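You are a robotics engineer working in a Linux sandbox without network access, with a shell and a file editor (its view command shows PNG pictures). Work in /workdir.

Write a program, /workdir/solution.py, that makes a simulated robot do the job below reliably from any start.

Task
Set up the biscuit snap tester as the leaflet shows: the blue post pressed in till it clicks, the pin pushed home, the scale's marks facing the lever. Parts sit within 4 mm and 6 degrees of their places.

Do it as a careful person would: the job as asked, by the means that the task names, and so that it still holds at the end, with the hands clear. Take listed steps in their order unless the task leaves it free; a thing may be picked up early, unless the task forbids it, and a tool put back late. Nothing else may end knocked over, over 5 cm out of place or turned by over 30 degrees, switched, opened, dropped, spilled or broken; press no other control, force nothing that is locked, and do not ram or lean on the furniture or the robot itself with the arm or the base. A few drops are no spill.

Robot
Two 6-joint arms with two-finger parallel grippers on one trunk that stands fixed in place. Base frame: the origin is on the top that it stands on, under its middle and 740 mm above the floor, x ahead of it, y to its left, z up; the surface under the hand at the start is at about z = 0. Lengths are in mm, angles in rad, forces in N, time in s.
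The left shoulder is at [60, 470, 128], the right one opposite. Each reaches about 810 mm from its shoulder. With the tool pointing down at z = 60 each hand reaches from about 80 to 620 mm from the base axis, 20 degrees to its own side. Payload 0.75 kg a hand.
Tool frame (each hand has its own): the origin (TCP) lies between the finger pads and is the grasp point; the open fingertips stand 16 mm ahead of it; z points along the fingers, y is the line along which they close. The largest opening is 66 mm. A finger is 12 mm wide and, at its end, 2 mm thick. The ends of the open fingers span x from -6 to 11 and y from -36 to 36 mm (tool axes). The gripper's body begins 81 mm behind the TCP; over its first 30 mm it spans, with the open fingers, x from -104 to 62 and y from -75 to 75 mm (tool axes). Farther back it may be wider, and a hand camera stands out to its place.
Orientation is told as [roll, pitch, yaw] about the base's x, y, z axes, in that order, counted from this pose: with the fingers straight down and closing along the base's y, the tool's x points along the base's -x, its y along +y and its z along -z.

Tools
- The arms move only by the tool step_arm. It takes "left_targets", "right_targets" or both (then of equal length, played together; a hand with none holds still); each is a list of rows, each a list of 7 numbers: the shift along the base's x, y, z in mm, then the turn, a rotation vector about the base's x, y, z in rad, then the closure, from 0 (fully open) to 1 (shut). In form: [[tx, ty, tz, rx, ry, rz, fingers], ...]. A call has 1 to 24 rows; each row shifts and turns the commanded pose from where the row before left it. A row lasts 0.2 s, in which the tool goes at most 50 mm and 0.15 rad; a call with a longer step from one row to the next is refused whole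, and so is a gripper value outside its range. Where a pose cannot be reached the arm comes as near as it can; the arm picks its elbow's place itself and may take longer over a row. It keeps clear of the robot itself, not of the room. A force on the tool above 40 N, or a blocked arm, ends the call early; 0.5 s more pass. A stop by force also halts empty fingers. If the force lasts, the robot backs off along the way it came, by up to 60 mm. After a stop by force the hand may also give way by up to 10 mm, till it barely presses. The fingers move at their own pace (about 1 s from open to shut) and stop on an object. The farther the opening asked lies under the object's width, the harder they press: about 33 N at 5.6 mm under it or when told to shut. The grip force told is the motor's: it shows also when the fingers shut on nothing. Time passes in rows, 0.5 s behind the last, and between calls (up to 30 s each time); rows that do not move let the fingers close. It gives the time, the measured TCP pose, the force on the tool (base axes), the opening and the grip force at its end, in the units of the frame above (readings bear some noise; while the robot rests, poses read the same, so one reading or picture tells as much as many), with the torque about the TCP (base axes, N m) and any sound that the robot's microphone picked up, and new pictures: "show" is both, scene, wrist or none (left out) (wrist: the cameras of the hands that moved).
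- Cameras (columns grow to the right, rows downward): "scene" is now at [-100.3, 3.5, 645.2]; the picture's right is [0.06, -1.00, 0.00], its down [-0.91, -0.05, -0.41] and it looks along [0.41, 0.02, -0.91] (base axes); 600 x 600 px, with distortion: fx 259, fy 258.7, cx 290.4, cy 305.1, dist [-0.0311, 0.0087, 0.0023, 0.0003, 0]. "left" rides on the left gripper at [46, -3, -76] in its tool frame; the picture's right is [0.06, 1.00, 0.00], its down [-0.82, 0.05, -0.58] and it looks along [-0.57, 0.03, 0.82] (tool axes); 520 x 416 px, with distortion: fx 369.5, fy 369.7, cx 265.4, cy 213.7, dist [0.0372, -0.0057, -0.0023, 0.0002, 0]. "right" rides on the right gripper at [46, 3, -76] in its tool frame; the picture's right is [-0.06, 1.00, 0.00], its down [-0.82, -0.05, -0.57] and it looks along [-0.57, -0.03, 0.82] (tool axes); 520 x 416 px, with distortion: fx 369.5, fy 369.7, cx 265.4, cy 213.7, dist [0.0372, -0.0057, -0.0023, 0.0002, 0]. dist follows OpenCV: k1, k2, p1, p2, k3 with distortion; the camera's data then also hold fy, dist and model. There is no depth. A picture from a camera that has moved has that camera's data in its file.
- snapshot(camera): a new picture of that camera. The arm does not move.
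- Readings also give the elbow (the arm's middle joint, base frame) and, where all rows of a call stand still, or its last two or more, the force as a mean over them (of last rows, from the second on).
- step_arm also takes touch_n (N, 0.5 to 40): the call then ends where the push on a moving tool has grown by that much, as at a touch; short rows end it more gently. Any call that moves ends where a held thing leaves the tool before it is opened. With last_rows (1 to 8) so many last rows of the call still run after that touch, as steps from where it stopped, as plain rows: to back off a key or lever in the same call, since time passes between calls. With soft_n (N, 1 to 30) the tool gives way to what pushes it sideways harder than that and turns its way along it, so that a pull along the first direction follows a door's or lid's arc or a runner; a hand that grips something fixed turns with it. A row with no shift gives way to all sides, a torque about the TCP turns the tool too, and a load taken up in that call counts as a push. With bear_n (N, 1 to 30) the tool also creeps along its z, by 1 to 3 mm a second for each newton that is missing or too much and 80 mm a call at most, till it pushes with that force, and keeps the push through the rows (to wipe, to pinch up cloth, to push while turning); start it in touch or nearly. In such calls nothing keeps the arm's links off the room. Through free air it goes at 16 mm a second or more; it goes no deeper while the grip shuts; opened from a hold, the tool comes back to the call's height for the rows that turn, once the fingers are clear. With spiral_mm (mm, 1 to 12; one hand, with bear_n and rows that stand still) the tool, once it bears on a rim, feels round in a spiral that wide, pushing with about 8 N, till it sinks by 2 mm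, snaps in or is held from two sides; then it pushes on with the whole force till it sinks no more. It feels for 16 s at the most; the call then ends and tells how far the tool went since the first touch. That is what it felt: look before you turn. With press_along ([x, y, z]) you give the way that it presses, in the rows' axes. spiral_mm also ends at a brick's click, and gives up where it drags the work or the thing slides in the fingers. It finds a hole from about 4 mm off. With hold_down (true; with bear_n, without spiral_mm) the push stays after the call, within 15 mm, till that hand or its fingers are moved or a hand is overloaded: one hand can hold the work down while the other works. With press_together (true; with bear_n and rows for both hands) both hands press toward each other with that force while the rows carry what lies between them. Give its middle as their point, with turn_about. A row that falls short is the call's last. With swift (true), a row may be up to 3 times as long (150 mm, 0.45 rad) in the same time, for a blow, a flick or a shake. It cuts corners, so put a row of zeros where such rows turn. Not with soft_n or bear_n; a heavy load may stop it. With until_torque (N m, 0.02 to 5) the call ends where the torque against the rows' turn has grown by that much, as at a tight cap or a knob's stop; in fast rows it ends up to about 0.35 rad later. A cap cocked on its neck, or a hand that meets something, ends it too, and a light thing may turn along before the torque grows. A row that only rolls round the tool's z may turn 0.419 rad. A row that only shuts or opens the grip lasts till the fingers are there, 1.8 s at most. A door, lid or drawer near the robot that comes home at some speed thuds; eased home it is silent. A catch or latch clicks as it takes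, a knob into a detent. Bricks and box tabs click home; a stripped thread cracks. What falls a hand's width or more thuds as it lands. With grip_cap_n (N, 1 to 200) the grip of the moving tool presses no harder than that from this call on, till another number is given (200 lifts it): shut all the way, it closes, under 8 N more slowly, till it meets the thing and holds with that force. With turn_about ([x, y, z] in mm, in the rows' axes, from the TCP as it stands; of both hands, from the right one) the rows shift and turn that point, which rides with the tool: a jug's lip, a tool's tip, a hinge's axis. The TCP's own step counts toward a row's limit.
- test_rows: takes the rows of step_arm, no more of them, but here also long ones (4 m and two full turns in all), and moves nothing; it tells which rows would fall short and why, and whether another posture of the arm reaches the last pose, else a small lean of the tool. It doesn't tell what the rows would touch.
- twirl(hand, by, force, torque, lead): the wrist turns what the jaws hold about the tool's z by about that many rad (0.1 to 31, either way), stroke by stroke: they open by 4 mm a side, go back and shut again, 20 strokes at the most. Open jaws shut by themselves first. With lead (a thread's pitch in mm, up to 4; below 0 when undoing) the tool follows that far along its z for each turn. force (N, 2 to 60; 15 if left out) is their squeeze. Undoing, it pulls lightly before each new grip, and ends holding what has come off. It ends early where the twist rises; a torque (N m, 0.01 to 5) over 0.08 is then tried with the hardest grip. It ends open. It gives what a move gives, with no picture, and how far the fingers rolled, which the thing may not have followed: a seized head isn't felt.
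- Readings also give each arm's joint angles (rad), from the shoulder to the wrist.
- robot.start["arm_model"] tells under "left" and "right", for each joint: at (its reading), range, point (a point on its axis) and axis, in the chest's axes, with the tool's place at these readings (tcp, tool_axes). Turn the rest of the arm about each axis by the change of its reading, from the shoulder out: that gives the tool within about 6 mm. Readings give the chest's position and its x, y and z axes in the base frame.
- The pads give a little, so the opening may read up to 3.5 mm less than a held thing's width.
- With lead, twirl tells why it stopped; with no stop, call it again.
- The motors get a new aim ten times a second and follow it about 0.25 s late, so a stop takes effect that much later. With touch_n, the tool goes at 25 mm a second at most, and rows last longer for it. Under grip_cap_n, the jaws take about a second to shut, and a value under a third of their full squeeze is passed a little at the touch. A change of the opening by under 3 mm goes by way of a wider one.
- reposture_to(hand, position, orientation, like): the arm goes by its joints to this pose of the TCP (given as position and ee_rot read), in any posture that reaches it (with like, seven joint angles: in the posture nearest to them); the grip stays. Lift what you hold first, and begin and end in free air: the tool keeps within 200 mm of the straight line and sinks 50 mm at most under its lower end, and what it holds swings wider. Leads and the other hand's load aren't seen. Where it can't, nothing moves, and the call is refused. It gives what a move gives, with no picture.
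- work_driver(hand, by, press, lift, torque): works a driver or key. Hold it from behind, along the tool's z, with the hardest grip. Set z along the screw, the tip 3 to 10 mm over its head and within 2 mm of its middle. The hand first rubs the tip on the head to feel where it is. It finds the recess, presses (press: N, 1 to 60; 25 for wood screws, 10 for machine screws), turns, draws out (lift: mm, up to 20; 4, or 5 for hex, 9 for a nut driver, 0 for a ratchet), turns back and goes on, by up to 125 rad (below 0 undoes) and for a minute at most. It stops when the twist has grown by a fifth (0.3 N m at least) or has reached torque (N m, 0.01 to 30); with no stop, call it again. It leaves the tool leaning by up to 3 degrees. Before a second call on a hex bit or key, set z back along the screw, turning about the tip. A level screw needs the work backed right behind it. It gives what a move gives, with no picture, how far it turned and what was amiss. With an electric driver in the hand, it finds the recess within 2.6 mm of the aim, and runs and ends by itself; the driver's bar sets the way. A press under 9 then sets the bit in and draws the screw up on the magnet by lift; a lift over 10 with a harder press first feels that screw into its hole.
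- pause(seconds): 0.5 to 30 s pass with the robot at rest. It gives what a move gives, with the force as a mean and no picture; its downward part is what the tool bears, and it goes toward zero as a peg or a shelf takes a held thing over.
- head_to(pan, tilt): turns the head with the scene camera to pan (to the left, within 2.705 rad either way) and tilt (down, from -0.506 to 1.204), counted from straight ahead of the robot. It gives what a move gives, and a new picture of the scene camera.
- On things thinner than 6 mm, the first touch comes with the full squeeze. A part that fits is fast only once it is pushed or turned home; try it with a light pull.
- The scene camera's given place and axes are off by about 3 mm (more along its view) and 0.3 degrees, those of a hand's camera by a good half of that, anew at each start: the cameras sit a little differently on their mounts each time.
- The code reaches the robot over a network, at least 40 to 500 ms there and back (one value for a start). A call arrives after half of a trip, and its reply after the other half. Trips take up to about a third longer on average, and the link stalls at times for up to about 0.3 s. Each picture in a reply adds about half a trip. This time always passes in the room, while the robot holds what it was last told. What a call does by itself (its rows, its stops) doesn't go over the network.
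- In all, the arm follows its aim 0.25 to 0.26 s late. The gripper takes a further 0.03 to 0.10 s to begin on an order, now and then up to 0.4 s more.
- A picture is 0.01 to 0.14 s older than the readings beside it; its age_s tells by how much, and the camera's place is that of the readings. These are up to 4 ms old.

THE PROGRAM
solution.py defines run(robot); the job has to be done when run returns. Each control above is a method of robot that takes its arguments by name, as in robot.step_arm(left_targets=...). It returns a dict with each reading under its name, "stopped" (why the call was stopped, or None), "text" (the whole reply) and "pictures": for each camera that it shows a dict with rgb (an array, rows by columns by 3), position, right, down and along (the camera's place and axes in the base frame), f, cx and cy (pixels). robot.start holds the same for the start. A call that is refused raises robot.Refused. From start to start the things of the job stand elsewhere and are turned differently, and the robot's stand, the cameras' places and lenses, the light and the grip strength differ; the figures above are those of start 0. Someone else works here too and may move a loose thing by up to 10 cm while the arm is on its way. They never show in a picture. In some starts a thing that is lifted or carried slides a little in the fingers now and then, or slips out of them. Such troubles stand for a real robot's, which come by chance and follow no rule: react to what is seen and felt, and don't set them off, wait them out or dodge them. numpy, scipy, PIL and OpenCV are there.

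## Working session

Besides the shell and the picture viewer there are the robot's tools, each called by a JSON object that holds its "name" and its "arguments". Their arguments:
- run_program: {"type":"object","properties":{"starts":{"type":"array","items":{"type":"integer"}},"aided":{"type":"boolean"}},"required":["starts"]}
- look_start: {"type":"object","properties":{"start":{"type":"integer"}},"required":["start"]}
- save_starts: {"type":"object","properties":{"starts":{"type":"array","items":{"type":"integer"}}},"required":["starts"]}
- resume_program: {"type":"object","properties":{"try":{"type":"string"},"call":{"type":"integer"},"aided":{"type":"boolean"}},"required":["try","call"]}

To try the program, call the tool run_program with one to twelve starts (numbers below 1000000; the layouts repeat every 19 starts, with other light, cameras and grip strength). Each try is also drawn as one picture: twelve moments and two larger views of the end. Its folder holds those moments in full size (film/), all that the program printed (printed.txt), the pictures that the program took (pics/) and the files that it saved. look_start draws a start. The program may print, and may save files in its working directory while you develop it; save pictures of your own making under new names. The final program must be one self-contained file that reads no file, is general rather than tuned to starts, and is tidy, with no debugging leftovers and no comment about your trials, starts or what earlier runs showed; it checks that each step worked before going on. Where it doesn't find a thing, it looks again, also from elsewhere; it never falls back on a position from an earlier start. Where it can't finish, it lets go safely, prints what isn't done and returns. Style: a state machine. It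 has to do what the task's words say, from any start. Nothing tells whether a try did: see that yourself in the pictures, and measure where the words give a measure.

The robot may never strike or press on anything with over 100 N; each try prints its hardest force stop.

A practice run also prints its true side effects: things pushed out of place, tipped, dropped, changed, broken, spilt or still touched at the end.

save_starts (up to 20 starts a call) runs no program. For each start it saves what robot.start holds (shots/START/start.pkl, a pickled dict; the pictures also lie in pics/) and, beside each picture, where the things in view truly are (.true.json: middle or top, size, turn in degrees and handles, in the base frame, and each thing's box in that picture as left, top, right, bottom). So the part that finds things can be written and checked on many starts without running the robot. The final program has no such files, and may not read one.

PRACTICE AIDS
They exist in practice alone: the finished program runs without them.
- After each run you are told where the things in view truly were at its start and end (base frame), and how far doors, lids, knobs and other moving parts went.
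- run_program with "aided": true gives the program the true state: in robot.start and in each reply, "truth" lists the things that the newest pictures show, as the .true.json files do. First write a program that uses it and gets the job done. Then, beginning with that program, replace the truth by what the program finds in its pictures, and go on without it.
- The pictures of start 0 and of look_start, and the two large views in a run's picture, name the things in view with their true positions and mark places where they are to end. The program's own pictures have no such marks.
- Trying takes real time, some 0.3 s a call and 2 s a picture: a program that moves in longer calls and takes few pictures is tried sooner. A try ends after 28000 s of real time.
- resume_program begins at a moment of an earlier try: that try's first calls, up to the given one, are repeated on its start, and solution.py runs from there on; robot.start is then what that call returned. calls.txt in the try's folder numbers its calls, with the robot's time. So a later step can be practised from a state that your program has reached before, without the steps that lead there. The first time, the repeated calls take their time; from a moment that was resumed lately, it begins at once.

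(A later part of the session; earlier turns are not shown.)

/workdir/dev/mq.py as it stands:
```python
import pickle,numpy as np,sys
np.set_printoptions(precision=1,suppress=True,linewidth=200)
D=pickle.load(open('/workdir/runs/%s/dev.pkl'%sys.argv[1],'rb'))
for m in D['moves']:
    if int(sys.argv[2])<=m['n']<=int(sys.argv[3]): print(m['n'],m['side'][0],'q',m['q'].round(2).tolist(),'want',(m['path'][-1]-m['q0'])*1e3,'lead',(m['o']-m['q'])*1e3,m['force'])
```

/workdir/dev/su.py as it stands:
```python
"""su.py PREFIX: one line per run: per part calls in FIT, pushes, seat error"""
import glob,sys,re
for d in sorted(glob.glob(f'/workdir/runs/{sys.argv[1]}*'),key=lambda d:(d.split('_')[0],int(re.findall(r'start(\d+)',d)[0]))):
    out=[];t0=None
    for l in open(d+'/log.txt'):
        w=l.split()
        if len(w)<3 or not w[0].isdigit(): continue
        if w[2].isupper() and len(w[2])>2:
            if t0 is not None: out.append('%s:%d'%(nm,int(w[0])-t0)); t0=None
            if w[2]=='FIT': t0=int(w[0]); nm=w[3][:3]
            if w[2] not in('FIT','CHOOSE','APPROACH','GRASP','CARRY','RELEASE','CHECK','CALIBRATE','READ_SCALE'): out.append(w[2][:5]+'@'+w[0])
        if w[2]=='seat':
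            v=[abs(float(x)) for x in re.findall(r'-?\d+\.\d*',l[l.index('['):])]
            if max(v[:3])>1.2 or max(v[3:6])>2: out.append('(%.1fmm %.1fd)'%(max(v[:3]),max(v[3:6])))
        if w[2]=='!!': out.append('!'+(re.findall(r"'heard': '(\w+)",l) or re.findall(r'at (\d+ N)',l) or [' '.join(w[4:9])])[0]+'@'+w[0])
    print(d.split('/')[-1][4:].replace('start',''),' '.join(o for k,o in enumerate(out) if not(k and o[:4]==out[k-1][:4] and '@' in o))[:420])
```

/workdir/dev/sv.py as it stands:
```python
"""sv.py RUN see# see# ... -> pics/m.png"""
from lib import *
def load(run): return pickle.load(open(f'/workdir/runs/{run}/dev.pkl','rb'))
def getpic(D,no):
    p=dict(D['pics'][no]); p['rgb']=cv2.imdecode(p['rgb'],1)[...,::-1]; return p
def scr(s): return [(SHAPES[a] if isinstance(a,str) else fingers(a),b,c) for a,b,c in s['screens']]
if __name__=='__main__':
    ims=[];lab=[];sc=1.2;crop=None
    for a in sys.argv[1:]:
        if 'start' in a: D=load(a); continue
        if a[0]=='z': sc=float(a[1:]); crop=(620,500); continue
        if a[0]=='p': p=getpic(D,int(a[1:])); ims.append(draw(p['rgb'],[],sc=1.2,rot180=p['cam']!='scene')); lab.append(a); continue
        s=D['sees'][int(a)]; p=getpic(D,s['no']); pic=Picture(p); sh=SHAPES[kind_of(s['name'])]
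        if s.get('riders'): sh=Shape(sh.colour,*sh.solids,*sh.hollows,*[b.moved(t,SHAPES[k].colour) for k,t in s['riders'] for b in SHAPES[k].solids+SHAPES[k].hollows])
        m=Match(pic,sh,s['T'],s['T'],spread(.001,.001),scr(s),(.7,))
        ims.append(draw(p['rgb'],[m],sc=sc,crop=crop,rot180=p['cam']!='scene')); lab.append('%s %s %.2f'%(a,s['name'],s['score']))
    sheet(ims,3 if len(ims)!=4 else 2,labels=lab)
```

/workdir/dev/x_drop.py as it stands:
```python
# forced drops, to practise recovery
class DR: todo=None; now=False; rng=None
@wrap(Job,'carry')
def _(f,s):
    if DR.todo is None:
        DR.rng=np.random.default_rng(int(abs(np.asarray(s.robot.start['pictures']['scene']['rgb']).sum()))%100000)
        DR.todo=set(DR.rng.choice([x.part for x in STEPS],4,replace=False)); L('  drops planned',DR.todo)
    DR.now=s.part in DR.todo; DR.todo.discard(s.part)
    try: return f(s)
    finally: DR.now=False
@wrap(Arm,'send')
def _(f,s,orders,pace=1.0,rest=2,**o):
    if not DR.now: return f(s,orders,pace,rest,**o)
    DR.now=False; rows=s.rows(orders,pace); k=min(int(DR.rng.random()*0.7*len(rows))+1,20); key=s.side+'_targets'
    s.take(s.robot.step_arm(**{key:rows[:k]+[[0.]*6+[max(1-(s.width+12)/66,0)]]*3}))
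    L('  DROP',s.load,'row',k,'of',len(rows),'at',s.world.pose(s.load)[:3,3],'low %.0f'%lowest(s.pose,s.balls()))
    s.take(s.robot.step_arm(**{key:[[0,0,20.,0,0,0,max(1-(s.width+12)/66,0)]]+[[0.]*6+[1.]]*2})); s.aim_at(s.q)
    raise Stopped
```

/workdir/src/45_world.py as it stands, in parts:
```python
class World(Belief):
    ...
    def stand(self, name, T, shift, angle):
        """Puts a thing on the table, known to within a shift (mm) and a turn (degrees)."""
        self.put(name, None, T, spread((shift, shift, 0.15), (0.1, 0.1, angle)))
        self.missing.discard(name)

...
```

{"name": "run_program", "arguments": {"starts": [19,20,21,26,28,29,32,33], "aided": true}}

```text
start 19: the program ran to its end; ended at 1901 s after 660 calls; force stops 0; side effects: none; picture: runs/016_start19/film.png
truly, at the start (base frame, mm): tester base middle [142.0, 114.0, 10.0], turned -90.0 degrees; guide post middle [254.0, 361.0, 43.0], turned -101.0 degrees; biscuit support middle [394.0, 80.0, 23.0], turned 74.0 degrees; biscuit support middle [20.0, 326.0, 23.0], turned -27.0 degrees; crumb cup middle [319.0, 475.0, 14.0], turned -33.0 degrees; scale plate middle [357.0, 176.0, 50.0], turned -26.0 degrees; finger biscuit middle [448.0, 392.0, 19.0], turned -118.0 degrees; lever arm middle [362.0, -353.0, 37.0], turned -91.0 degrees; pivot pin middle [297.0, -284.0, 34.0], turned -91.0 degrees; weight carrier middle [585.0, -231.0, 30.0], turned -54.0 degrees; large weight middle [294.0, 31.0, 6.0], turned 49.0 degrees; medium weight middle [250.0, -148.0, 6.0], turned 94.0 degrees; small weight middle [314.0, -88.0, 5.0], turned 36.0 degrees; pivot post middle [409.0, 307.0, 44.0], turned -92.0 degrees; biscuit rest middle [448.0, 392.0,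 7.0], turned -118.0 degrees; leaflet middle [603.0, 78.0, 133.0], turned -93.0 degrees
truly, at the end (base frame, mm): tester base middle [142.0, 114.0, 10.0], turned -90.0 degrees; guide post middle [142.0, 45.0, 51.0], turned 90.0 degrees; biscuit support middle [173.0, 114.0, 31.0], turned 90.0 degrees; biscuit support middle [111.0, 115.0, 31.0], turned 90.0 degrees; crumb cup middle [142.0, 114.0, 22.0], turned 90.0 degrees; scale plate middle [185.0, -4.0, 58.0], turned -90.0 degrees; finger biscuit middle [143.0, 114.0, 53.0], turned 90.0 degrees; lever arm middle [142.0, 115.0, 76.0], turned -90.0 degrees; pivot pin middle [137.0, 215.0, 103.0], turned -90.0 degrees; weight carrier middle [141.0, -19.0, 82.0], turned -15.0 degrees; large weight middle [141.0, -18.0, 75.0], turned 78.0 degrees; medium weight middle [142.0, -21.0, 86.0], turned 170.0 degrees; small weight middle [67.0, 18.0, 5.0], turned -42.0 degrees; pivot post middle [143.0, 218.0, 74.0], turned -90.0 degrees; lever holder middle [327.0, -349.0, 20.0], turned -91.0 degrees; biscuit rest middle [448.0, 392.0, 7.0], turned -118.0 degrees
Not done: small, the blue post's click
calls 660 pics 143 sim 1900.7 cpu 656 real 2442

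start 20: the program ran to its end; ended at 1321 s after 556 calls; force stops 0; side effects: none; picture: runs/016_start20/film.png
truly, at the start (base frame, mm): tester base middle [294.0, 111.0, 10.0], turned -144.0 degrees; guide post middle [373.0, 427.0, 43.0], turned -85.0 degrees; biscuit support middle [212.0, 560.0, 23.0], turned -114.0 degrees; biscuit support middle [609.0, 464.0, 23.0], turned -92.0 degrees; crumb cup middle [216.0, 351.0, 14.0], turned 144.0 degrees; scale plate middle [461.0, 482.0, 50.0], turned -108.0 degrees; finger biscuit middle [366.0, 543.0, 19.0], turned -85.0 degrees; lever arm middle [441.0, -241.0, 37.0], turned -83.0 degrees; pivot pin middle [368.0, -181.0, 34.0], turned -83.0 degrees; weight carrier middle [341.0, -416.0, 30.0], turned -168.0 degrees; large weight middle [221.0, -99.0, 6.0], turned -57.0 degrees; medium weight middle [114.0, -120.0, 6.0], turned -8.0 degrees; small weight middle [126.0, -317.0, 5.0], turned -62.0 degrees; pivot post middle [404.0, 287.0, 44.0], turned 0.0 degrees; leaflet middle [604.0, 112.0, 133.0], turned -90.0 degrees; lever holder middle [406.0, -242.0, 20.0], turned -83.0 degrees
truly, at the end (base frame, mm): tester base middle [294.0, 111.0, 10.0], turned -144.0 degrees; guide post middle [239.0, 70.0, 51.0], turned 37.0 degrees; biscuit support middle [275.0, 136.0, 31.0], turned -144.0 degrees; biscuit support middle [312.0, 86.0, 30.0], turned -144.0 degrees; crumb cup middle [294.0, 111.0, 22.0], turned 36.0 degrees; scale plate middle [224.0, 5.0, 58.0], turned -144.0 degrees; finger biscuit middle [293.0, 111.0, 53.0], turned -144.0 degrees; lever arm middle [303.0, 117.0, 74.0], turned -143.0 degrees; pivot pin middle [383.0, 184.0, 81.0], turned -143.0 degrees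; weight carrier middle [199.0, 39.0, 105.0], turned -114.0 degrees; large weight middle [199.0, 38.0, 97.0], turned -121.0 degrees; medium weight middle [199.0, 39.0, 109.0], turned -172.0 degrees; small weight middle [199.0, 38.0, 120.0], turned 172.0 degrees; pivot post middle [386.0, 179.0, 52.0], turned -144.0 degrees; biscuit rest middle [366.0, 543.0, 7.0], turned -85.0 degrees; lever holder middle [406.0, -242.0, 20.0], turned -83.0 degrees
The tester is set up.
calls 556 pics 108 sim 1320.7 cpu 332 real 1763

start 21: the program ran to its end; ended at 106 s after 39 calls; force stops 0; side effects: none; picture: runs/016_start21/film.png
truly, at the start (base frame, mm): tester base middle [225.0, -64.0, 10.0], turned -97.0 degrees; guide post middle [297.0, 243.0, 43.0], turned -63.0 degrees; biscuit support middle [356.0, 68.0, 23.0], turned 83.0 degrees; biscuit support middle [425.0, 457.0, 23.0], turned 5.0 degrees; crumb cup middle [141.0, 298.0, 14.0], turned 89.0 degrees; scale plate middle [193.0, 159.0, 50.0], turned -179.0 degrees; finger biscuit middle [341.0, 374.0, 19.0], turned -77.0 degrees; lever arm middle [369.0, -376.0, 37.0], turned -77.0 degrees; pivot pin middle [289.0, -324.0, 34.0], turned -77.0 degrees; weight carrier middle [403.0, -13.0, 30.0], turned -30.0 degrees; large weight middle [176.0, -349.0, 6.0], turned 82.0 degrees; medium weight middle [514.0, -325.0, 6.0], turned 16.0 degrees; small weight middle [575.0, -246.0, 5.0], turned 171.0 degrees; pivot post middle [275.0, 181.0, 44.0], turned -10.0 degrees; biscuit rest middle [341.0, 374.0, 7.0], turned -77.0 degrees; leaflet middle [574.0, 119.0, 133.0], turned -85.0 degrees
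truly, at the end (base frame, mm): tester base middle [225.0, -64.0, 10.0], turned -97.0 degrees; guide post middle [297.0, 243.0, 43.0], turned -63.0 degrees; biscuit support middle [356.0, 68.0, 23.0], turned 83.0 degrees; biscuit support middle [425.0, 457.0, 23.0], turned 5.0 degrees; crumb cup middle [136.0, 202.0, 19.0], turned 77.0 degrees; scale plate middle [195.0, 158.0, 50.0], turned -177.0 degrees; finger biscuit middle [341.0, 374.0, 19.0], turned -77.0 degrees; lever arm middle [369.0, -376.0, 37.0], turned -77.0 degrees; pivot pin middle [289.0, -324.0, 34.0], turned -77.0 degrees; weight carrier middle [403.0, -13.0, 30.0], turned -30.0 degrees; large weight middle [176.0, -349.0, 6.0], turned 82.0 degrees; medium weight middle [514.0, -325.0, 6.0], turned 16.0 degrees; small weight middle [575.0, -246.0, 5.0], turned 171.0 degrees; pivot post middle [275.0, 181.0, 44.0], turned -10.0 degrees; lever holder middle [334.0, -381.0, 20.0], turned -77.0 degrees; biscuit rest middle [341.0, 374.0, 7.0], turned -77.0 degrees
Not done: cup, support 1, support 2, guide, pivot, biscuit, lever, pin, scale, carrier, large, medium, small, the blue post's click
calls 39 pics 12 sim 105.5 cpu 39 real 170

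start 26: the program ran to its end; ended at 1031 s after 334 calls; force stops 0; side effects: none; picture: runs/016_start26/film.png
truly, at the start (base frame, mm): tester base middle [287.0, 62.0, 10.0], turned 87.0 degrees; guide post middle [139.0, 182.0, 8.0], turned -124.0 degrees; biscuit support middle [392.0, 282.0, 23.0], turned -85.0 degrees; biscuit support middle [82.0, 247.0, 23.0], turned 161.0 degrees; crumb cup middle [331.0, 421.0, 14.0], turned -15.0 degrees; scale plate middle [429.0, 350.0, 50.0], turned -130.0 degrees; finger biscuit middle [266.0, 339.0, 19.0], turned -91.0 degrees; lever arm middle [309.0, -415.0, 37.0], turned -96.0 degrees; pivot pin middle [252.0, -340.0, 34.0], turned -96.0 degrees; weight carrier middle [76.0, -177.0, 30.0], turned -19.0 degrees; large weight middle [106.0, -329.0, 6.0], turned -160.0 degrees; medium weight middle [332.0, -207.0, 6.0], turned 144.0 degrees; small weight middle [403.0, -144.0, 5.0], turned 35.0 degrees; pivot post middle [210.0, 213.0, 13.0], turned 51.0 degrees; leaflet middle [552.0, -83.0, 133.0], turned -86.0 degrees; biscuit rest middle [266.0, 339.0, 7.0], turned -91.0 degrees
truly, at the end (base frame, mm): tester base middle [287.0, 62.0, 10.0], turned 87.0 degrees; guide post middle [290.0, 130.0, 51.0], turned 87.0 degrees; biscuit support middle [255.0, 64.0, 31.0], turned -93.0 degrees; biscuit support middle [317.0, 60.0, 31.0], turned 87.0 degrees; crumb cup middle [287.0, 62.0, 22.0], turned -93.0 degrees; scale plate middle [429.0, 350.0, 50.0], turned -130.0 degrees; finger biscuit middle [287.0, 62.0, 54.0], turned 87.0 degrees; lever arm middle [382.0, -305.0, 12.0], turned -47.0 degrees; pivot pin middle [252.0, -340.0, 34.0], turned -96.0 degrees; weight carrier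 middle [76.0, -177.0, 30.0], turned -19.0 degrees; large weight middle [106.0, -329.0, 6.0], turned -160.0 degrees; medium weight middle [335.0, -204.0, 6.0], turned 144.0 degrees; small weight middle [403.0, -144.0, 5.0], turned 35.0 degrees; pivot post middle [280.0, -53.0, 52.0], turned 87.0 degrees; lever holder middle [275.0, -408.0, 20.0], turned -96.0 degrees; biscuit rest middle [266.0, 339.0, 7.0], turned -91.0 degrees
Not done: lever, pin, scale, carrier, large, medium, small
calls 334 pics 82 sim 1031.0 cpu 351 real 1466

start 28: the program ran to its end; ended at 1576 s after 617 calls; force stops 0; side effects: none; picture: runs/016_start28/film.png
truly, at the start (base frame, mm): tester base middle [403.0, 21.0, 10.0], turned -92.0 degrees; guide post middle [344.0, 378.0, 43.0], turned -75.0 degrees; biscuit support middle [194.0, 18.0, 23.0], turned 64.0 degrees; biscuit support middle [519.0, 430.0, 23.0], turned 78.0 degrees; crumb cup middle [437.0, 347.0, 14.0], turned 166.0 degrees; scale plate middle [373.0, 265.0, 50.0], turned 2.0 degrees; finger biscuit middle [220.0, 384.0, 19.0], turned -73.0 degrees; lever arm middle [424.0, -304.0, 37.0], turned -87.0 degrees; pivot pin middle [356.0, -238.0, 34.0], turned -87.0 degrees; weight carrier middle [174.0, -178.0, 30.0], turned -9.0 degrees; large weight middle [239.0, -52.0, 6.0], turned -78.0 degrees; medium weight middle [180.0, 81.0, 6.0], turned -83.0 degrees; small weight middle [145.0, -29.0, 5.0], turned -75.0 degrees; pivot post middle [288.0, 216.0, 44.0], turned 70.0 degrees; leaflet middle [611.0, 77.0, 133.0], turned -90.0 degrees; biscuit rest middle [220.0, 384.0, 7.0], turned -73.0 degrees
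truly, at the end (base frame, mm): tester base middle [404.0, 21.0, 10.0], turned -92.0 degrees; guide post middle [401.0, -47.0, 51.0], turned -92.0 degrees; biscuit support middle [373.0, 22.0, 30.0], turned -92.0 degrees; crumb cup middle [404.0, 21.0, 22.0], turned 88.0 degrees; scale plate middle [443.0, -99.0, 58.0], turned -92.0 degrees; finger biscuit middle [405.0, 21.0, 53.0], turned 88.0 degrees; lever arm middle [404.0, 32.0, 74.0], turned -92.0 degrees; pivot pin middle [403.0, 136.0, 81.0], turned -92.0 degrees; weight carrier middle [398.0, -98.0, 105.0], turned -73.0 degrees; large weight middle [398.0, -98.0, 97.0], turned -22.0 degrees; medium weight middle [398.0, -98.0, 109.0], turned -99.0 degrees; small weight middle [398.0, -98.0, 120.0], turned 108.0 degrees; pivot post middle [409.0, 136.0, 52.0], turned 88.0 degrees; biscuit rest middle [220.0, 384.0, 7.0], turned -73.0 degrees; lever holder middle [389.0, -302.0, 20.0], turned -87.0 degrees
The tester is set up.
calls 617 pics 123 sim 1576.2 cpu 375 real 1977

start 29: the program ran to its end; ended at 780 s after 299 calls; force stops 0; side effects: none; picture: runs/016_start29/film.png
truly, at the start (base frame, mm): tester base middle [104.0, 242.0, 10.0], turned -161.0 degrees; guide post middle [369.0, 408.0, 43.0], turned -103.0 degrees; biscuit support middle [526.0, 414.0, 23.0], turned -58.0 degrees; biscuit support middle [383.0, 201.0, 23.0], turned 51.0 degrees; crumb cup middle [438.0, 581.0, 14.0], turned -4.0 degrees; scale plate middle [539.0, 510.0, 50.0], turned 164.0 degrees; finger biscuit middle [315.0, 482.0, 19.0], turned -78.0 degrees; lever arm middle [390.0, -189.0, 37.0], turned -95.0 degrees; pivot pin middle [330.0, -115.0, 34.0], turned -95.0 degrees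; weight carrier middle [488.0, -195.0, 30.0], turned -130.0 degrees; large weight middle [212.0, 40.0, 6.0], turned -167.0 degrees; medium weight middle [195.0, -335.0, 6.0], turned -88.0 degrees; small weight middle [98.0, -97.0, 5.0], turned -159.0 degrees; pivot post middle [402.0, 108.0, 44.0], turned -131.0 degrees; biscuit rest middle [315.0, 482.0, 7.0], turned -78.0 degrees; lever holder middle [355.0, -183.0, 20.0], turned -95.0 degrees
truly, at the end (base frame, mm): tester base middle [104.0, 242.0, 10.0], turned -161.0 degrees; guide post middle [40.0, 220.0, 51.0], turned -161.0 degrees; biscuit support middle [113.0, 213.0, 31.0], turned 19.0 degrees; biscuit support middle [94.0, 271.0, 31.0], turned -161.0 degrees; crumb cup middle [104.0, 242.0, 22.0], turned 19.0 degrees; scale plate middle [539.0, 510.0, 50.0], turned 164.0 degrees; finger biscuit middle [315.0, 482.0, 19.0], turned -78.0 degrees; lever arm middle [390.0, -189.0, 37.0], turned -95.0 degrees; pivot pin middle [330.0, -115.0, 34.0], turned -95.0 degrees; weight carrier middle [488.0, -195.0, 30.0], turned -130.0 degrees; large weight middle [212.0, 40.0, 6.0], turned -167.0 degrees; medium weight middle [195.0, -335.0, 6.0], turned -88.0 degrees; small weight middle [98.0, -97.0, 5.0], turned -159.0 degrees; pivot post middle [268.0, 226.0, 34.0], turned -164.0 degrees; biscuit rest middle [315.0, 482.0, 7.0], turned -78.0 degrees; lever holder middle [355.0, -183.0, 20.0], turned -95.0 degrees
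Not done: pivot, biscuit, lever, pin, scale, carrier, large, medium, small, the blue post's click
calls 299 pics 78 sim 780.0 cpu 262 real 1135

start 32: the program ran to its end; ended at 1164 s after 515 calls; force stops 0; side effects: bt pan is still touched; picture: runs/016_start32/film.png
truly, at the start (base frame, mm): tester base middle [314.0, -30.0, 10.0], turned -88.0 degrees; guide post middle [290.0, 183.0, 43.0], turned -67.0 degrees; biscuit support middle [439.0, 248.0, 23.0], turned -13.0 degrees; biscuit support middle [383.0, 228.0, 23.0], turned -55.0 degrees; crumb cup middle [21.0, 293.0, 14.0], turned 6.0 degrees; scale plate middle [439.0, -16.0, 50.0], turned -156.0 degrees; finger biscuit middle [395.0, 347.0, 19.0], turned -96.0 degrees; lever arm middle [288.0, -358.0, 37.0], turned -73.0 degrees; pivot pin middle [206.0, -311.0, 34.0], turned -73.0 degrees; weight carrier middle [199.0, -460.0, 28.0], turned 113.0 degrees; large weight middle [152.0, -89.0, 6.0], turned -47.0 degrees; medium weight middle [547.0, -224.0, 6.0], turned 125.0 degrees; small weight middle [167.0, -162.0, 5.0], turned 92.0 degrees; pivot post middle [220.0, 246.0, 44.0], turned 111.0 degrees; leaflet middle [605.0, 76.0, 133.0], turned -93.0 degrees; lever holder middle [254.0, -365.0, 20.0], turned -73.0 degrees
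truly, at the end (base frame, mm): tester base middle [314.0, -30.0, 10.0], turned -88.0 degrees; guide post middle [317.0, -98.0, 51.0], turned -88.0 degrees; biscuit support middle [283.0, -32.0, 31.0], turned 92.0 degrees; biscuit support middle [345.0, -29.0, 31.0], turned -88.0 degrees; crumb cup middle [314.0, -30.0, 22.0], turned -88.0 degrees; scale plate middle [363.0, -146.0, 58.0], turned -88.0 degrees; finger biscuit middle [315.0, -30.0, 54.0], turned -88.0 degrees; lever arm middle [314.0, -19.0, 74.0], turned -88.0 degrees; pivot pin middle [305.0, 84.0, 80.0], turned -87.0 degrees; weight carrier middle [177.0, -463.0, 29.0], turned 112.0 degrees; large weight middle [152.0, -89.0, 6.0], turned -47.0 degrees; medium weight middle [547.0, -224.0, 6.0], turned 125.0 degrees; small weight middle [167.0, -162.0, 5.0], turned 92.0 degrees; pivot post middle [310.0, 85.0, 52.0], turned 92.0 degrees; lever holder middle [254.0, -365.0, 20.0], turned -73.0 degrees; biscuit rest middle [395.0, 347.0, 7.0], turned -96.0 degrees
Not done: carrier, large, medium, small
calls 515 pics 99 sim 1163.4 cpu 347 real 1622

start 33: the program ran to its end; ended at 1832 s after 684 calls; force stops 0; side effects: none; picture: runs/016_start33/film.png
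truly, at the start (base frame, mm): tester base middle [363.0, 45.0, 10.0], turned 110.0 degrees; guide post middle [203.0, 175.0, 43.0], turned -71.0 degrees; biscuit support middle [287.0, 298.0, 23.0], turned 132.0 degrees; biscuit support middle [385.0, 253.0, 23.0], turned -65.0 degrees; crumb cup middle [220.0, 369.0, 14.0], turned -83.0 degrees; scale plate middle [74.0, 307.0, 50.0], turned -169.0 degrees; finger biscuit middle [448.0, 384.0, 19.0], turned -96.0 degrees; lever arm middle [382.0, -339.0, 37.0], turned -88.0 degrees; pivot pin middle [314.0, -272.0, 34.0], turned -88.0 degrees; weight carrier middle [230.0, -249.0, 30.0], turned -22.0 degrees; large weight middle [194.0, -21.0, 6.0], turned -53.0 degrees; medium weight middle [467.0, -290.0, 6.0], turned 68.0 degrees; small weight middle [106.0, 41.0, 5.0], turned 146.0 degrees; pivot post middle [457.0, 250.0, 44.0], turned 28.0 degrees; biscuit rest middle [448.0, 384.0, 7.0], turned -96.0 degrees; leaflet middle [594.0, 23.0, 133.0], turned -88.0 degrees
truly, at the end (base frame, mm): tester base middle [363.0, 45.0, 10.0], turned 110.0 degrees; guide post middle [340.0, 109.0, 51.0], turned -70.0 degrees; biscuit support middle [334.0, 34.0, 31.0], turned -70.0 degrees; crumb cup middle [363.0, 45.0, 22.0], turned 110.0 degrees; scale plate middle [281.0, 140.0, 58.0], turned 110.0 degrees; finger biscuit middle [363.0, 44.0, 53.0], turned -70.0 degrees; lever arm middle [367.0, 34.0, 74.0], turned 110.0 degrees; pivot pin middle [409.0, -61.0, 81.0], turned 110.0 degrees; weight carrier middle [322.0, 156.0, 105.0], turned 35.0 degrees; large weight middle [322.0, 156.0, 97.0], turned 107.0 degrees; medium weight middle [322.0, 156.0, 109.0], turned -105.0 degrees; small weight middle [322.0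, 156.0, 120.0], turned -16.0 degrees; pivot post middle [403.0, -63.0, 52.0], turned -70.0 degrees; lever holder middle [347.0, -336.0, 20.0], turned -88.0 degrees; biscuit rest middle [448.0, 384.0, 7.0], turned -96.0 degrees
The tester is set up.
calls 684 pics 132 sim 1831.3 cpu 354 real 2121
```

```bash
cd /workdir; rm -rf runs/*/pics; cp -r src /tmp/src_016
sed -i "s/^/&/" dev/su.py; python3 dev/su.py 016 | sed -E "s/!None \{'every row is in@[0-9]+ //g"; for s in 19 20 21 26 28 29 32 33; do echo == $s; grep -A14 "DROP" runs/016_start$s/log.txt | grep "DROP\|search\|heard" | sed -E 's/ +/ /g' | cut -c1-100; done
```

```text
19 SURVE@0 cup:9 sup:10 DROP@83 RECOV@85 SEEK@88 sup:10 gui:8 DROP@159 RECOV@161 SEEK@164 SET_D@179 !snap@212 piv:10 bis:6 lev:18 (1.4mm 0.2d) SET_D@303 pin:19 sca:14 SEEK@390 SURVE@392 car:31 !thud@465 DROP@465 RECOV@467 SEEK@470 lar:17 !thud@521 DROP@521 RECOV@523 SEEK@526 med:10 !pop@581 sma:13 SEEK@590 SURVE@592 SEEK@597 PRESS@599 SEEK@603 SURVE@605 SEEK@610 FINIS@656
20 SURVE@0 DROP@27 RECOV@29 SEEK@32 cup:12 sup:10 sup:9 gui:10 !snap@178 piv:9 bis:4 DROP@226 RECOV@228 SEEK@231 SURVE@233 lev:16 SEEK@272 DROP@284 RECOV@286 SEEK@289 SET_D@307 pin:26 sca:11 car:11 DROP@433 RECOV@435 SEEK@438 lar:21 med:11 sma:16 FINIS@552
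21 SURVE@0 !thud@22 DROP@22 RECOV@24 SEEK@27 FINIS@35
26 SURVE@0 cup:10 sup:9 sup:10 SET_D@107 gui:10 SET_D@153 !snap@214 piv:11 bis:5 !thud@257 DROP@257 RECOV@259 SEEK@262 SURVE@268 SEEK@287 SURVE@289 SEEK@295 SURVE@297 SEEK@303 SURVE@305 SEEK@318 SURVE@320 FINIS@330
28 SURVE@0 cup:10 sup:11 DROP@82 RECOV@84 SEEK@87 sup:12 gui:11 !snap@172 piv:11 bis:8 !thud@223 DROP@223 RECOV@225 SEEK@228 lev:13 SET_D@274 pin:33 SET_D@338 pin:31 SET_D@407 sca:9 DROP@456 RECOV@458 SEEK@461 car:12 DROP@513 RECOV@515 SEEK@518 lar:13 med:15 sma:8 FINIS@613
29 SURVE@0 SEEK@7 cup:10 sup:11 !thud@98 DROP@98 RECOV@100 SEEK@103 SET_D@118 sup:9 gui:11 DROP@232 RECOV@234 SEEK@237 SURVE@239 SEEK@244 SURVE@251 SEEK@256 SURVE@263 SEEK@268 SURVE@275 SEEK@280 SURVE@287 SEEK@293 FINIS@295
32 SURVE@0 SEEK@7 DROP@61 RECOV@63 SEEK@66 cup:11 sup:28 sup:9 gui:15 !snap@228 piv:10 !thud@244 DROP@244 RECOV@246 SEEK@249 bis:4 lev:11 pin:35 SET_D@356 pin:15 sca:13 DROP@448 RECOV@450 SEEK@453 !None {'right hand would fall@458 SEEK@482 !None {'right hand would fall@485 SEEK@509 FINIS@511
33 SURVE@0 cup:9 sup:13 DROP@85 RECOV@87 SEEK@90 SET_D@105 sup:8 gui:11 !snap@194 piv:12 bis:9 lev:19 DROP@284 RECOV@286 SEEK@289 SURVE@291 SEEK@296 SET_D@312 pin:30 sca:15 SET_D@424 !None {'left hand would fall@434 car:9 lar:32 SET_D@512 lar:17 DROP@565 RECOV@567 SEEK@570 SET_D@588 med:12 DROP@643 RECOV@645 SEEK@648 sma:9 FINIS@679
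== 19
 83 218 DROP support 2 row 7 of 18 at [ 26. 255.2 40.9] low 41
 90 229 search p21 support 2 True 0.86 [ 21.9 261.4 0. ] up 1.00 0.7s
 159 399 DROP pivot row 9 of 26 at [330.9 251.3 43.6] low 43
 166 410 search p37 pivot True 0.81 [316.5 241.2 13. ] up -0.00 1.7s
 465 1190 DROP large row 9 of 27 at [230.2 84.5 102.3] low 102
 472 1200 search p96 large True 0.75 [234.3 85.1 -0. ] up 1.00 0.1s
 521 1320 DROP medium row 14 of 21 at [ 160.1 -100.8 118.7] low 119
 528 1331 search p105 medium True 0.76 [159.2 -98.4 -0. ] up 1.00 0.1s
== 20
 27 67 DROP cup row 7 of 16 at [263.2 267.1 47.2] low 47
 34 77 search p8 cup True 0.80 [270.1 285.7 0. ] up 1.00 2.1s
 226 534 DROP lever row 9 of 18 at [ 433. -106.1 139.4] low 93
 233 544 search p49 lever False 0.00 up 0.96 0.0s
 236 550 search p50 lever True 0.84 [ 424.8 -106.8 20.3] up 1.00 3.6s
 284 692 DROP pin row 10 of 19 at [331.7 -97.1 41.3] low 31
 291 702 search p61 pin True 0.58 [ 356. -107.5 8.9] up 0.99 0.5s
 433 1047 DROP large row 7 of 19 at [ 193.4 -129.5 53.9] low 53
 440 1058 search p90 large True 0.77 [ 191.4 -132.5 -0. ] up 1.00 0.1s
== 21
 22 64 DROP cup row 9 of 31 at [175.1 210. 128.8] low 126
 29 75 search p8 cup True 0.89 [123.8 210.9 19. ] up 0.00 1.3s
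 31 82 search p9 cup True 0.89 [123.3 211.2 19. ] up 0.00 1.1s
 33 89 search p10 cup True 0.90 [123.4 211.1 19. ] up 0.00 1.2s
 35 97 search p11 cup True 0.90 [123.5 211. 19. ] up 0.00 1.1s
== 26
 257 695 DROP lever row 9 of 32 at [ 355.5 -335.6 185.1] low 163
 264 708 search p58 lever True 0.65 [ 374.5 -312.1 20.3] up 1.00 26.1s
 268 746 search p60 lever False 0.41 up 1.00 28.3s
 271 782 search p61 lever True 0.76 [ 374.8 -319.2 20.3] up 1.00 2.2s
== 28
 82 235 DROP support 2 row 3 of 7 at [233.4 12.3 32.8] low 33
 89 247 search p21 support 2 True 0.86 [210.5 15.8 0. ] up 1.00 0.8s
 223 600 DROP lever row 9 of 16 at [ 460.9 -142.4 158.3] low 138
 230 613 search p51 lever True 0.86 [ 479. -150.9 20.2] up 1.00 15.7s
 456 1200 DROP carrier row 6 of 13 at [ 238.5 -133.6 94.4] low 94
 463 1210 search p94 carrier True 0.69 [ 223.5 -134.2 -0. ] up 1.00 5.0s
 513 1347 DROP large row 2 of 19 at [229.1 -80.3 27.9] low 28
 520 1359 search p106 large True 0.80 [236.8 -60.4 -0. ] up 1.00 0.1s
== 29
 98 259 DROP support 2 row 6 of 14 at [279.1 190.9 98.3] low 98
 105 269 search p29 support 2 True 0.70 [280.1 182.8 6. ] up 0.00 0.6s
 232 555 DROP pivot row 17 of 30 at [309.5 203.8 61.4] low 60
 239 565 search p53 pivot False 0.47 up 0.99 2.0s
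 242 572 search p54 pivot True 0.60 [286.4 191.9 16. ] up 0.00 0.8s
 246 590 search p56 pivot True 0.56 [288.5 188.8 16.1] up 0.00 1.6s
== 32
 61 237 DROP cup row 2 of 18 at [ 16. 288.8 52.5] low 52
 68 248 search p22 cup True 0.96 [ -9.7 283.9 0. ] up 1.00 1.0s
 244 637 DROP biscuit row 7 of 17 at [419.4 243.1 117.4] low 117
 251 648 search p58 biscuit True 0.94 [420.3 244.7 -0. ] up 1.00 0.3s
 448 1074 DROP carrier row 2 of 16 at [ 210.5 -455.8 55.1] low 53
 455 1083 search p95 carrier True 0.68 [ 186. -466.4 1.9] up 0.88 5.7s
 457 1092 search p96 carrier True 0.72 [ 180.6 -464.5 0. ] up 1.00 6.5s
== 33
 85 234 DROP support 2 row 10 of 26 at [352.2 221.8 67.3] low 66
 92 246 search p22 support 2 True 0.74 [355.7 259.5 6. ] up 0.00 0.5s
 284 799 DROP pin row 14 of 31 at [ 314.7 -106.4 53.5] low 44
 291 811 search p62 pin False 0.56 up 1.00 0.3s
 294 819 search p63 pin False 0.47 up 1.00 1.1s
 295 822 search p64 pin False 0.45 up 1.00 1.2s
 296 826 search p65 pin False 0.33 up 1.00 1.0s
 298 833 search p66 pin False 0.48 up 1.00 0.3s
 300 838 search p67 pin True 0.66 [ 315.4 -100.7 8.9] up 0.99 1.0s
 565 1547 DROP medium row 5 of 15 at [ 410.6 -187. 56.6] low 56
 572 1560 search p112 medium True 0.74 [ 424.6 -203.3 -0. ] up 1.00 0.1s
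 643 1733 DROP small row 5 of 13 at [133.7 117.4 53.2] low 53
 650 1745 search p125 small True 0.70 [127.9 115. -0. ] up 1.00 0.1s
```

```bash
cd /workdir && dev/lp 016_start19 568 590 | cut -c1-130 | grep -v "#.*\(guide\|scale\| base \)"; python3 dev/mq.py 016_start19 578 584; dev/lp 016_start19 597 604 | cut -c1-130
```

```text
570 #460 p114 small .82 s0 l505 [.2 0 0 -.5 -.7 0]
570 #462 p114 base++++ .79 s9 l974 [.3 -.4 -1.6 -.5 .4 0]
570 #466 p114 large .94 s4 l290 [.6 .9 -.1 -.2 .3 -.1]
570 #467 p114 medium .73 s1 l286 [.5 -.2 -.1 -.2 -.2 0]
570 FIT small right
571 trim 1 c .8 [-.1 -2.4 15.3 -.4 -.5 -.2] -> [.8 -.1 -1.6 .2 -.6 .3]
572 #469 p115 small .75 s0 l505 [0 0 -.1 0 -.3 0]
572 #472 p115 base++++ .78 s0 l1249 [-.3 .2 .2 -.1 .1 -.2]
572 #476 p115 large .91 s1 l364 [0 .2 -.1 -.3 .1 -.2]
572 #477 p115 medium .72 s1 l305 [.1 -.3 -.2 -.4 0 -.1]
578 trim 6 c 2.0 [1.1 -.2 2.9 .3 -.9 .4] -> [-.3 1.2 .1 -.1 -.2 1.4]
579 push [-1.4 1.3 20.1 0 .3 -.2]
580 push [-1.6 1.6 20 .1 .5 -.3]
581 !! step_arm None {'heard': 'pop'} []
581 push [.7 1.3 11.8 -.1 -.6 -.3]
582 push [0 1.7 5 .1 -.1 -.3]
583 push [1.4 1.6 .3 0 -.3 -.3]
583 RELEASE small right
585 open 36.9 37.5
587 CHECK small right
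588 #479 p116 base++++ .57 s20 l1523 [.5 -.5 -.2 0 1.1 0]
588 #483 p116 large .44 s18 l355 [1.9 3.4 0 -.4 .4 1.1]
588 #484 p116 large .44 s18 l355 [1.9 3.4 0 -.4 .4 1.1]
588 #486 p116 medium .56 s35 l216 [2.9 4.9 -.2 -.3 .5 1.5]
588 #488 p116 small .19 s2 l284 [.1 -.2 -2.3 .1 1.2 0]
590 #491 p117 base++++ .71 s1 l2089 [.1 -.5 -.2 0 .1 -.2]
590 #495 p117 large .13 s0 l210 [-.1 -.3 -.2 .1 0 -.1]
590 #496 p117 medium .14 s5 l152 [1.3 -2.1 -3.3 .2 1.5 -.7]
590 #498 p117 small .04 s1 l188 [-.2 1.2 -.3 -.2 .1 .3]
590 seat [0 0 0 0 0 0]
590 SEEK small right
578 r q [1.4, 0.43, 1.21, 0.01, 1.51, -2.6] want [ 0.   0.   0.  -2.6 -1.4  4.6] lead [ -3.7 -16.4  -9.8  -3.9  -1.8   3.9] [-2.06, -8.63, -3.86]
579 r q [1.4, 0.42, 1.22, 0.01, 1.49, -2.58] want [  2.6  -3.8  17.7   0.1 -18.   26.7] lead [ -3.  -35.1   1.7   2.7  -0.8   0.8] [2.4, 11.88, 4.73]
580 r q [1.4, 0.42, 1.22, 0.01, 1.49, -2.58] want [ 2.4 -0.3 12.2 -0.4 -6.6 -2.1] lead [ -2.6 -32.5   6.1  -4.   -4.7  -4. ] [1.44, 10.08, 5.88]
581 r q [1.4, 0.43, 1.24, 0.01, 1.48, -2.58] want [ 2.7  3.1 10.7  0.2 -2.8 -2. ] lead [-2.3 -5.4 -4.5  2.8 -2.3 -3.9] [0.41, 1.65, 5.38]
582 r q [1.4, 0.43, 1.26, 0.01, 1.45, -2.58] want [  3.1  -3.1  28.3  -0.1 -35.6  -2.9] lead [ -2.6 -36.2   1.1   1.3  -6.1  -5.1] [1.92, 11.09, 1.86]
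583 r q [1.4, 0.43, 1.28, 0.01, 1.44, -2.58] want [  2.8  -0.5  13.    1.8 -14.1  -3.3] lead [ -2.3 -33.7  -7.2   4.5  -3.   -5.1] [2.36, 11.33, 1.31]
597 search p121 small False .54 up 1.00
597 CHOOSE small right
597 SEEK small right
599 search p122 small True .75 [62.9 21.4 0] up 1.00
599 CHOOSE small right
599 PRESS_POST small right
603 #506 p123 base .82 s0 l435 [.4 .2 .4 0 0 .1]
603 #508 p123 pivot .14 s3 l627 [-.3 .4 .3 -.3 -.2 .2]
603 SEEK small left
```

```bash
cd /workdir && dev/lp 016_start28 300 392 | cut -c1-130 | grep -v "#.*\(guide\|scale\| base \|holder\)" | awk '$1<340 || $1>352'
```

```text
300 CARRY pin left
303 #271 p64 pin .88 s1 l374 [-.3 .1 .5 -1 0 .1]
303 #273 p64 base++ .67 s24 l1845 [-.1 1.3 1.8 2 .3 .2]
303 #275 p64 pivot .80 s4 l833 [.4 .1 -.8 -.7 -.2 -.3]
303 #276 p64 lever .74 s4 l194 [.4 .7 -.2 -.8 0 -.1]
303 FIT pin left
304 trim 1 c .8 [-2.1 -15 1.3 -1.4 -.5 .6] -> [-.7 -1.6 .1 -.1 -3.1 -.1]
305 #278 p65 pin .89 s0 l374 [-.1 -.1 .2 -.2 0 -.1]
305 #280 p65 base++ .69 s30 l1947 [-.4 1.1 1 1.7 .4 .3]
305 #282 p65 pivot .79 s3 l825 [.5 .1 -.4 -.4 -.1 0]
305 #283 p65 lever .87 s1 l222 [.3 .3 -.1 -.2 -.1 .1]
308 trim 3 c .7 [-1.1 -6.8 -.2 -.2 -3.1 -.2] -> [-.1 .5 .4 .2 -4.7 -.2]
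309 push [1 -38.1 -3.7 -.6 .3 .4]
310 push [2.8 -38.2 -2.6 -.7 -.1 .4]
311 push [3 -38.2 -2.1 -.8 -.2 .5]
312 push [3.5 -38.2 -1.7 -.9 -.4 .6]
313 push [3.5 -38.1 -.7 -.9 -.5 .8]
314 push [3.8 -38 -.1 -.9 -.6 .7]
315 push [3.9 -37.7 .4 -.9 -.8 .8]
316 push [4.3 -37.5 -3.2 -1.3 -.4 1.1]
317 #285 p66 pin .75 s13 l378 [-.4 -.1 -.2 -.1 -.1 .9]
317 #287 p66 base++ .66 s22 l1913 [-.2 .9 1.6 1.5 .5 .2]
317 #289 p66 pivot .78 s3 l839 [.5 .2 -.4 -.5 -.1 -.1]
317 #290 p66 lever .73 s1 l191 [-.1 .3 0 -.2 -.1 -.1]
319 push [4.4 -44.9 -4.1 0 -.5 2.7]
320 trim 1 c .8 [2.6 1.1 -4.1 0 -.5 2.7] -> [-.6 -.9 -.8 -.2 1.2 .3]
321 #292 p67 pin .89 s0 l384 [.1 0 0 .1 0 .1]
321 #294 p67 base++ .68 s24 l1925 [-.8 .6 .7 1.5 .4 .1]
321 #296 p67 pivot .80 s3 l841 [0 -.1 -.9 -.4 0 -.1]
321 #297 p67 lever .69 s1 l216 [0 .3 -.3 -.2 -.1 -.1]
324 trim 3 c .6 [-.4 -5.7 .1 0 1.1 .4] -> [-.3 -.1 .1 -.4 -.5 .1]
325 push [.3 -38.1 -4.4 -.8 .5 0]
326 push [1.5 -38 -3.2 -.9 .4 -.1]
327 push [2.1 -38 -2.4 -1 .1 .1]
328 push [2.7 -38.2 -1.9 -1 0 .2]
329 push [3 -38 -1.1 -1 -.2 .3]
330 push [2.4 -37.9 -1.1 -.8 0 -.8]
331 push [3.9 -37.8 -3.9 -1.1 0 .1]
332 push [4.3 -36.8 -3.2 -.9 -.1 0]
333 #299 p68 pin .85 s17 l376 [.1 -.2 -.5 -1.2 -.1 -.4]
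333 #301 p68 base++ .65 s15 l1899 [-.2 1.4 1.3 1.3 .3 -.1]
333 #303 p68 pivot .76 s3 l788 [.3 .5 -.3 -.4 0 -.2]
333 #304 p68 lever .93 s0 l181 [-.2 .2 -.1 -.1 .1 0]
335 push [2.9 -45.2 -3.4 -3 0 -.6]
336 #306 p69 pin .89 s1 l374 [0 -.1 0 -.3 0 -.1]
336 #308 p69 base++ .68 s25 l1981 [-1.1 1.2 .9 1.4 .3 -.1]
336 #310 p69 pivot .79 s2 l864 [-.5 .3 -.5 -.2 0 0]
336 #311 p69 lever .77 s1 l229 [-.1 .3 .1 .1 -.2 .2]
336 CARRY pin left
338 #313 p70 pin .82 s2 l374 [.1 -.4 .5 -.2 -.1 -.2]
338 SET_DOWN pin left
339 trim 1 c .7 [-.1 .9 13.9 .6 .4 -.4] -> [-.8 -.3 -1.4 -.1 -.1 .1]
353 shut 16.4 33.2
354 CARRY pin left
356 #323 p74 pin .87 s1 l374 [.7 0 -.1 -.5 -.2 1]
356 #325 p74 base++ .69 s28 l1910 [-.4 2.3 1.9 2.2 .4 -.1]
356 #327 p74 pivot .82 s2 l844 [.3 .4 -.6 -.2 0 -.2]
356 #328 p74 lever .84 s1 l232 [.2 0 .2 .1 -.1 .2]
356 FIT pin left
357 trim 1 c .7 [-.6 -12.2 .6 -1.1 -.3 1.1] -> [-.7 -1.1 .4 -.2 -1.9 0]
358 #330 p75 pin .80 s2 l382 [.3 -.4 -.1 0 0 -.2]
358 #332 p75 base++ .68 s23 l1955 [-.8 1.2 1.2 1.4 .3 -.1]
358 #334 p75 pivot .80 s1 l860 [0 .6 -.3 -.1 0 0]
358 #335 p75 lever .74 s1 l228 [.2 .2 -.3 -.3 .2 0]
361 trim 3 c .5 [0 -6.7 -2.9 -3.8 -2 -.6] -> [.2 .3 .2 -.4 -1.7 .2]
362 push [.4 -37.8 -3.2 -.6 .1 .2]
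363 push [1.4 -37.9 -5.6 -.8 .4 .4]
364 push [2 -37.8 -5.3 -.9 .4 .3]
365 push [2.6 -37.8 -4.5 -.9 .2 .1]
366 push [3.2 -37.7 -3.6 -.8 0 .4]
367 push [3.3 -37.6 -3.2 -.9 -.2 .5]
368 push [3.3 -37.7 -2.6 -.9 -.3 .4]
369 push [3.6 -37.5 -2 -.9 -.4 .5]
370 #337 p76 pin .78 s2 l382 [-.3 -.6 .3 -.2 0 .3]
370 #340 p76 base++ .65 s19 l1882 [.3 .8 1.8 1.5 .2 -.2]
370 #342 p76 pivot .78 s3 l800 [.4 .3 -.7 -.4 .1 -.1]
370 #343 p76 lever .86 s0 l202 [0 .4 -.1 -.1 0 0]
372 push [2 -44.2 -.5 -.8 -.3 1]
373 trim 1 c .9 [1.3 1.8 -1.1 -.8 -.3 1] -> [-.9 .9 .3 0 1.5 .1]
374 #345 p77 pin .81 s6 l372 [.1 0 -.6 -.4 .1 .4]
374 #347 p77 base++ .67 s28 l1851 [-1.2 1.5 1.2 1.6 .3 0]
374 #349 p77 pivot .79 s2 l790 [-.3 .3 -.6 -.2 -.1 -.1]
374 #350 p77 lever .84 s2 l216 [-.2 .6 -.1 -.4 0 -.2]
378 trim 4 c .8 [-.8 -4.1 -3 -3 1.6 .6] -> [-.1 .7 -.4 -.6 2.2 0]
379 push [-.5 -34.6 0 -.2 0 0]
380 push [-.2 -27.2 -.7 0 .1 -.1]
381 push [.1 -23 -.7 -.1 .1 -.1]
382 push [.3 -18.5 -.8 0 .1 .1]
383 push [.2 -13.7 -.6 -.1 .2 -.1]
384 push [.3 -8.9 -.4 -.2 -.1 .2]
385 push [.3 -3.9 -.2 -.3 .2 .3]
386 push [.1 .2 -.1 0 .1 -.2]
387 #352 p78 pin .74 s1 l223 [-.1 -.3 .2 -.3 0 0]
387 #355 p78 base++ .75 s9 l1202 [-.6 -.4 -.1 -.8 .3 -.4]
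387 #357 p78 pivot .78 s1 l731 [-.1 .5 .4 .3 0 -.1]
387 #358 p78 lever .96 s1 l159 [-.4 0 -.1 -.1 .1 0]
387 RELEASE pin left
389 open 28.1 28.3
391 CHECK pin left
392 #360 p79 base++ .79 s2 l1857 [-.1 -.7 -.5 -.2 0 -.5]
392 #362 p79 pivot .93 s0 l796 [.1 -.1 -.2 .1 0 0]
392 #363 p79 lever .84 s3 l830 [-.2 -.2 -.2 .4 .5 .1]
392 #365 p79 pin .91 s2 l270 [.5 -.1 .3 -1 0 -.4]
392 seat [.5 -.5 .2 -.7 0 -.3]
392 CHOOSE pin left
392 READ_SCALE scale left
```

```bash
cd /workdir/dev && python3 sv.py 016_start28 280 282 278 287 289 285
```

```text
(no output)
```

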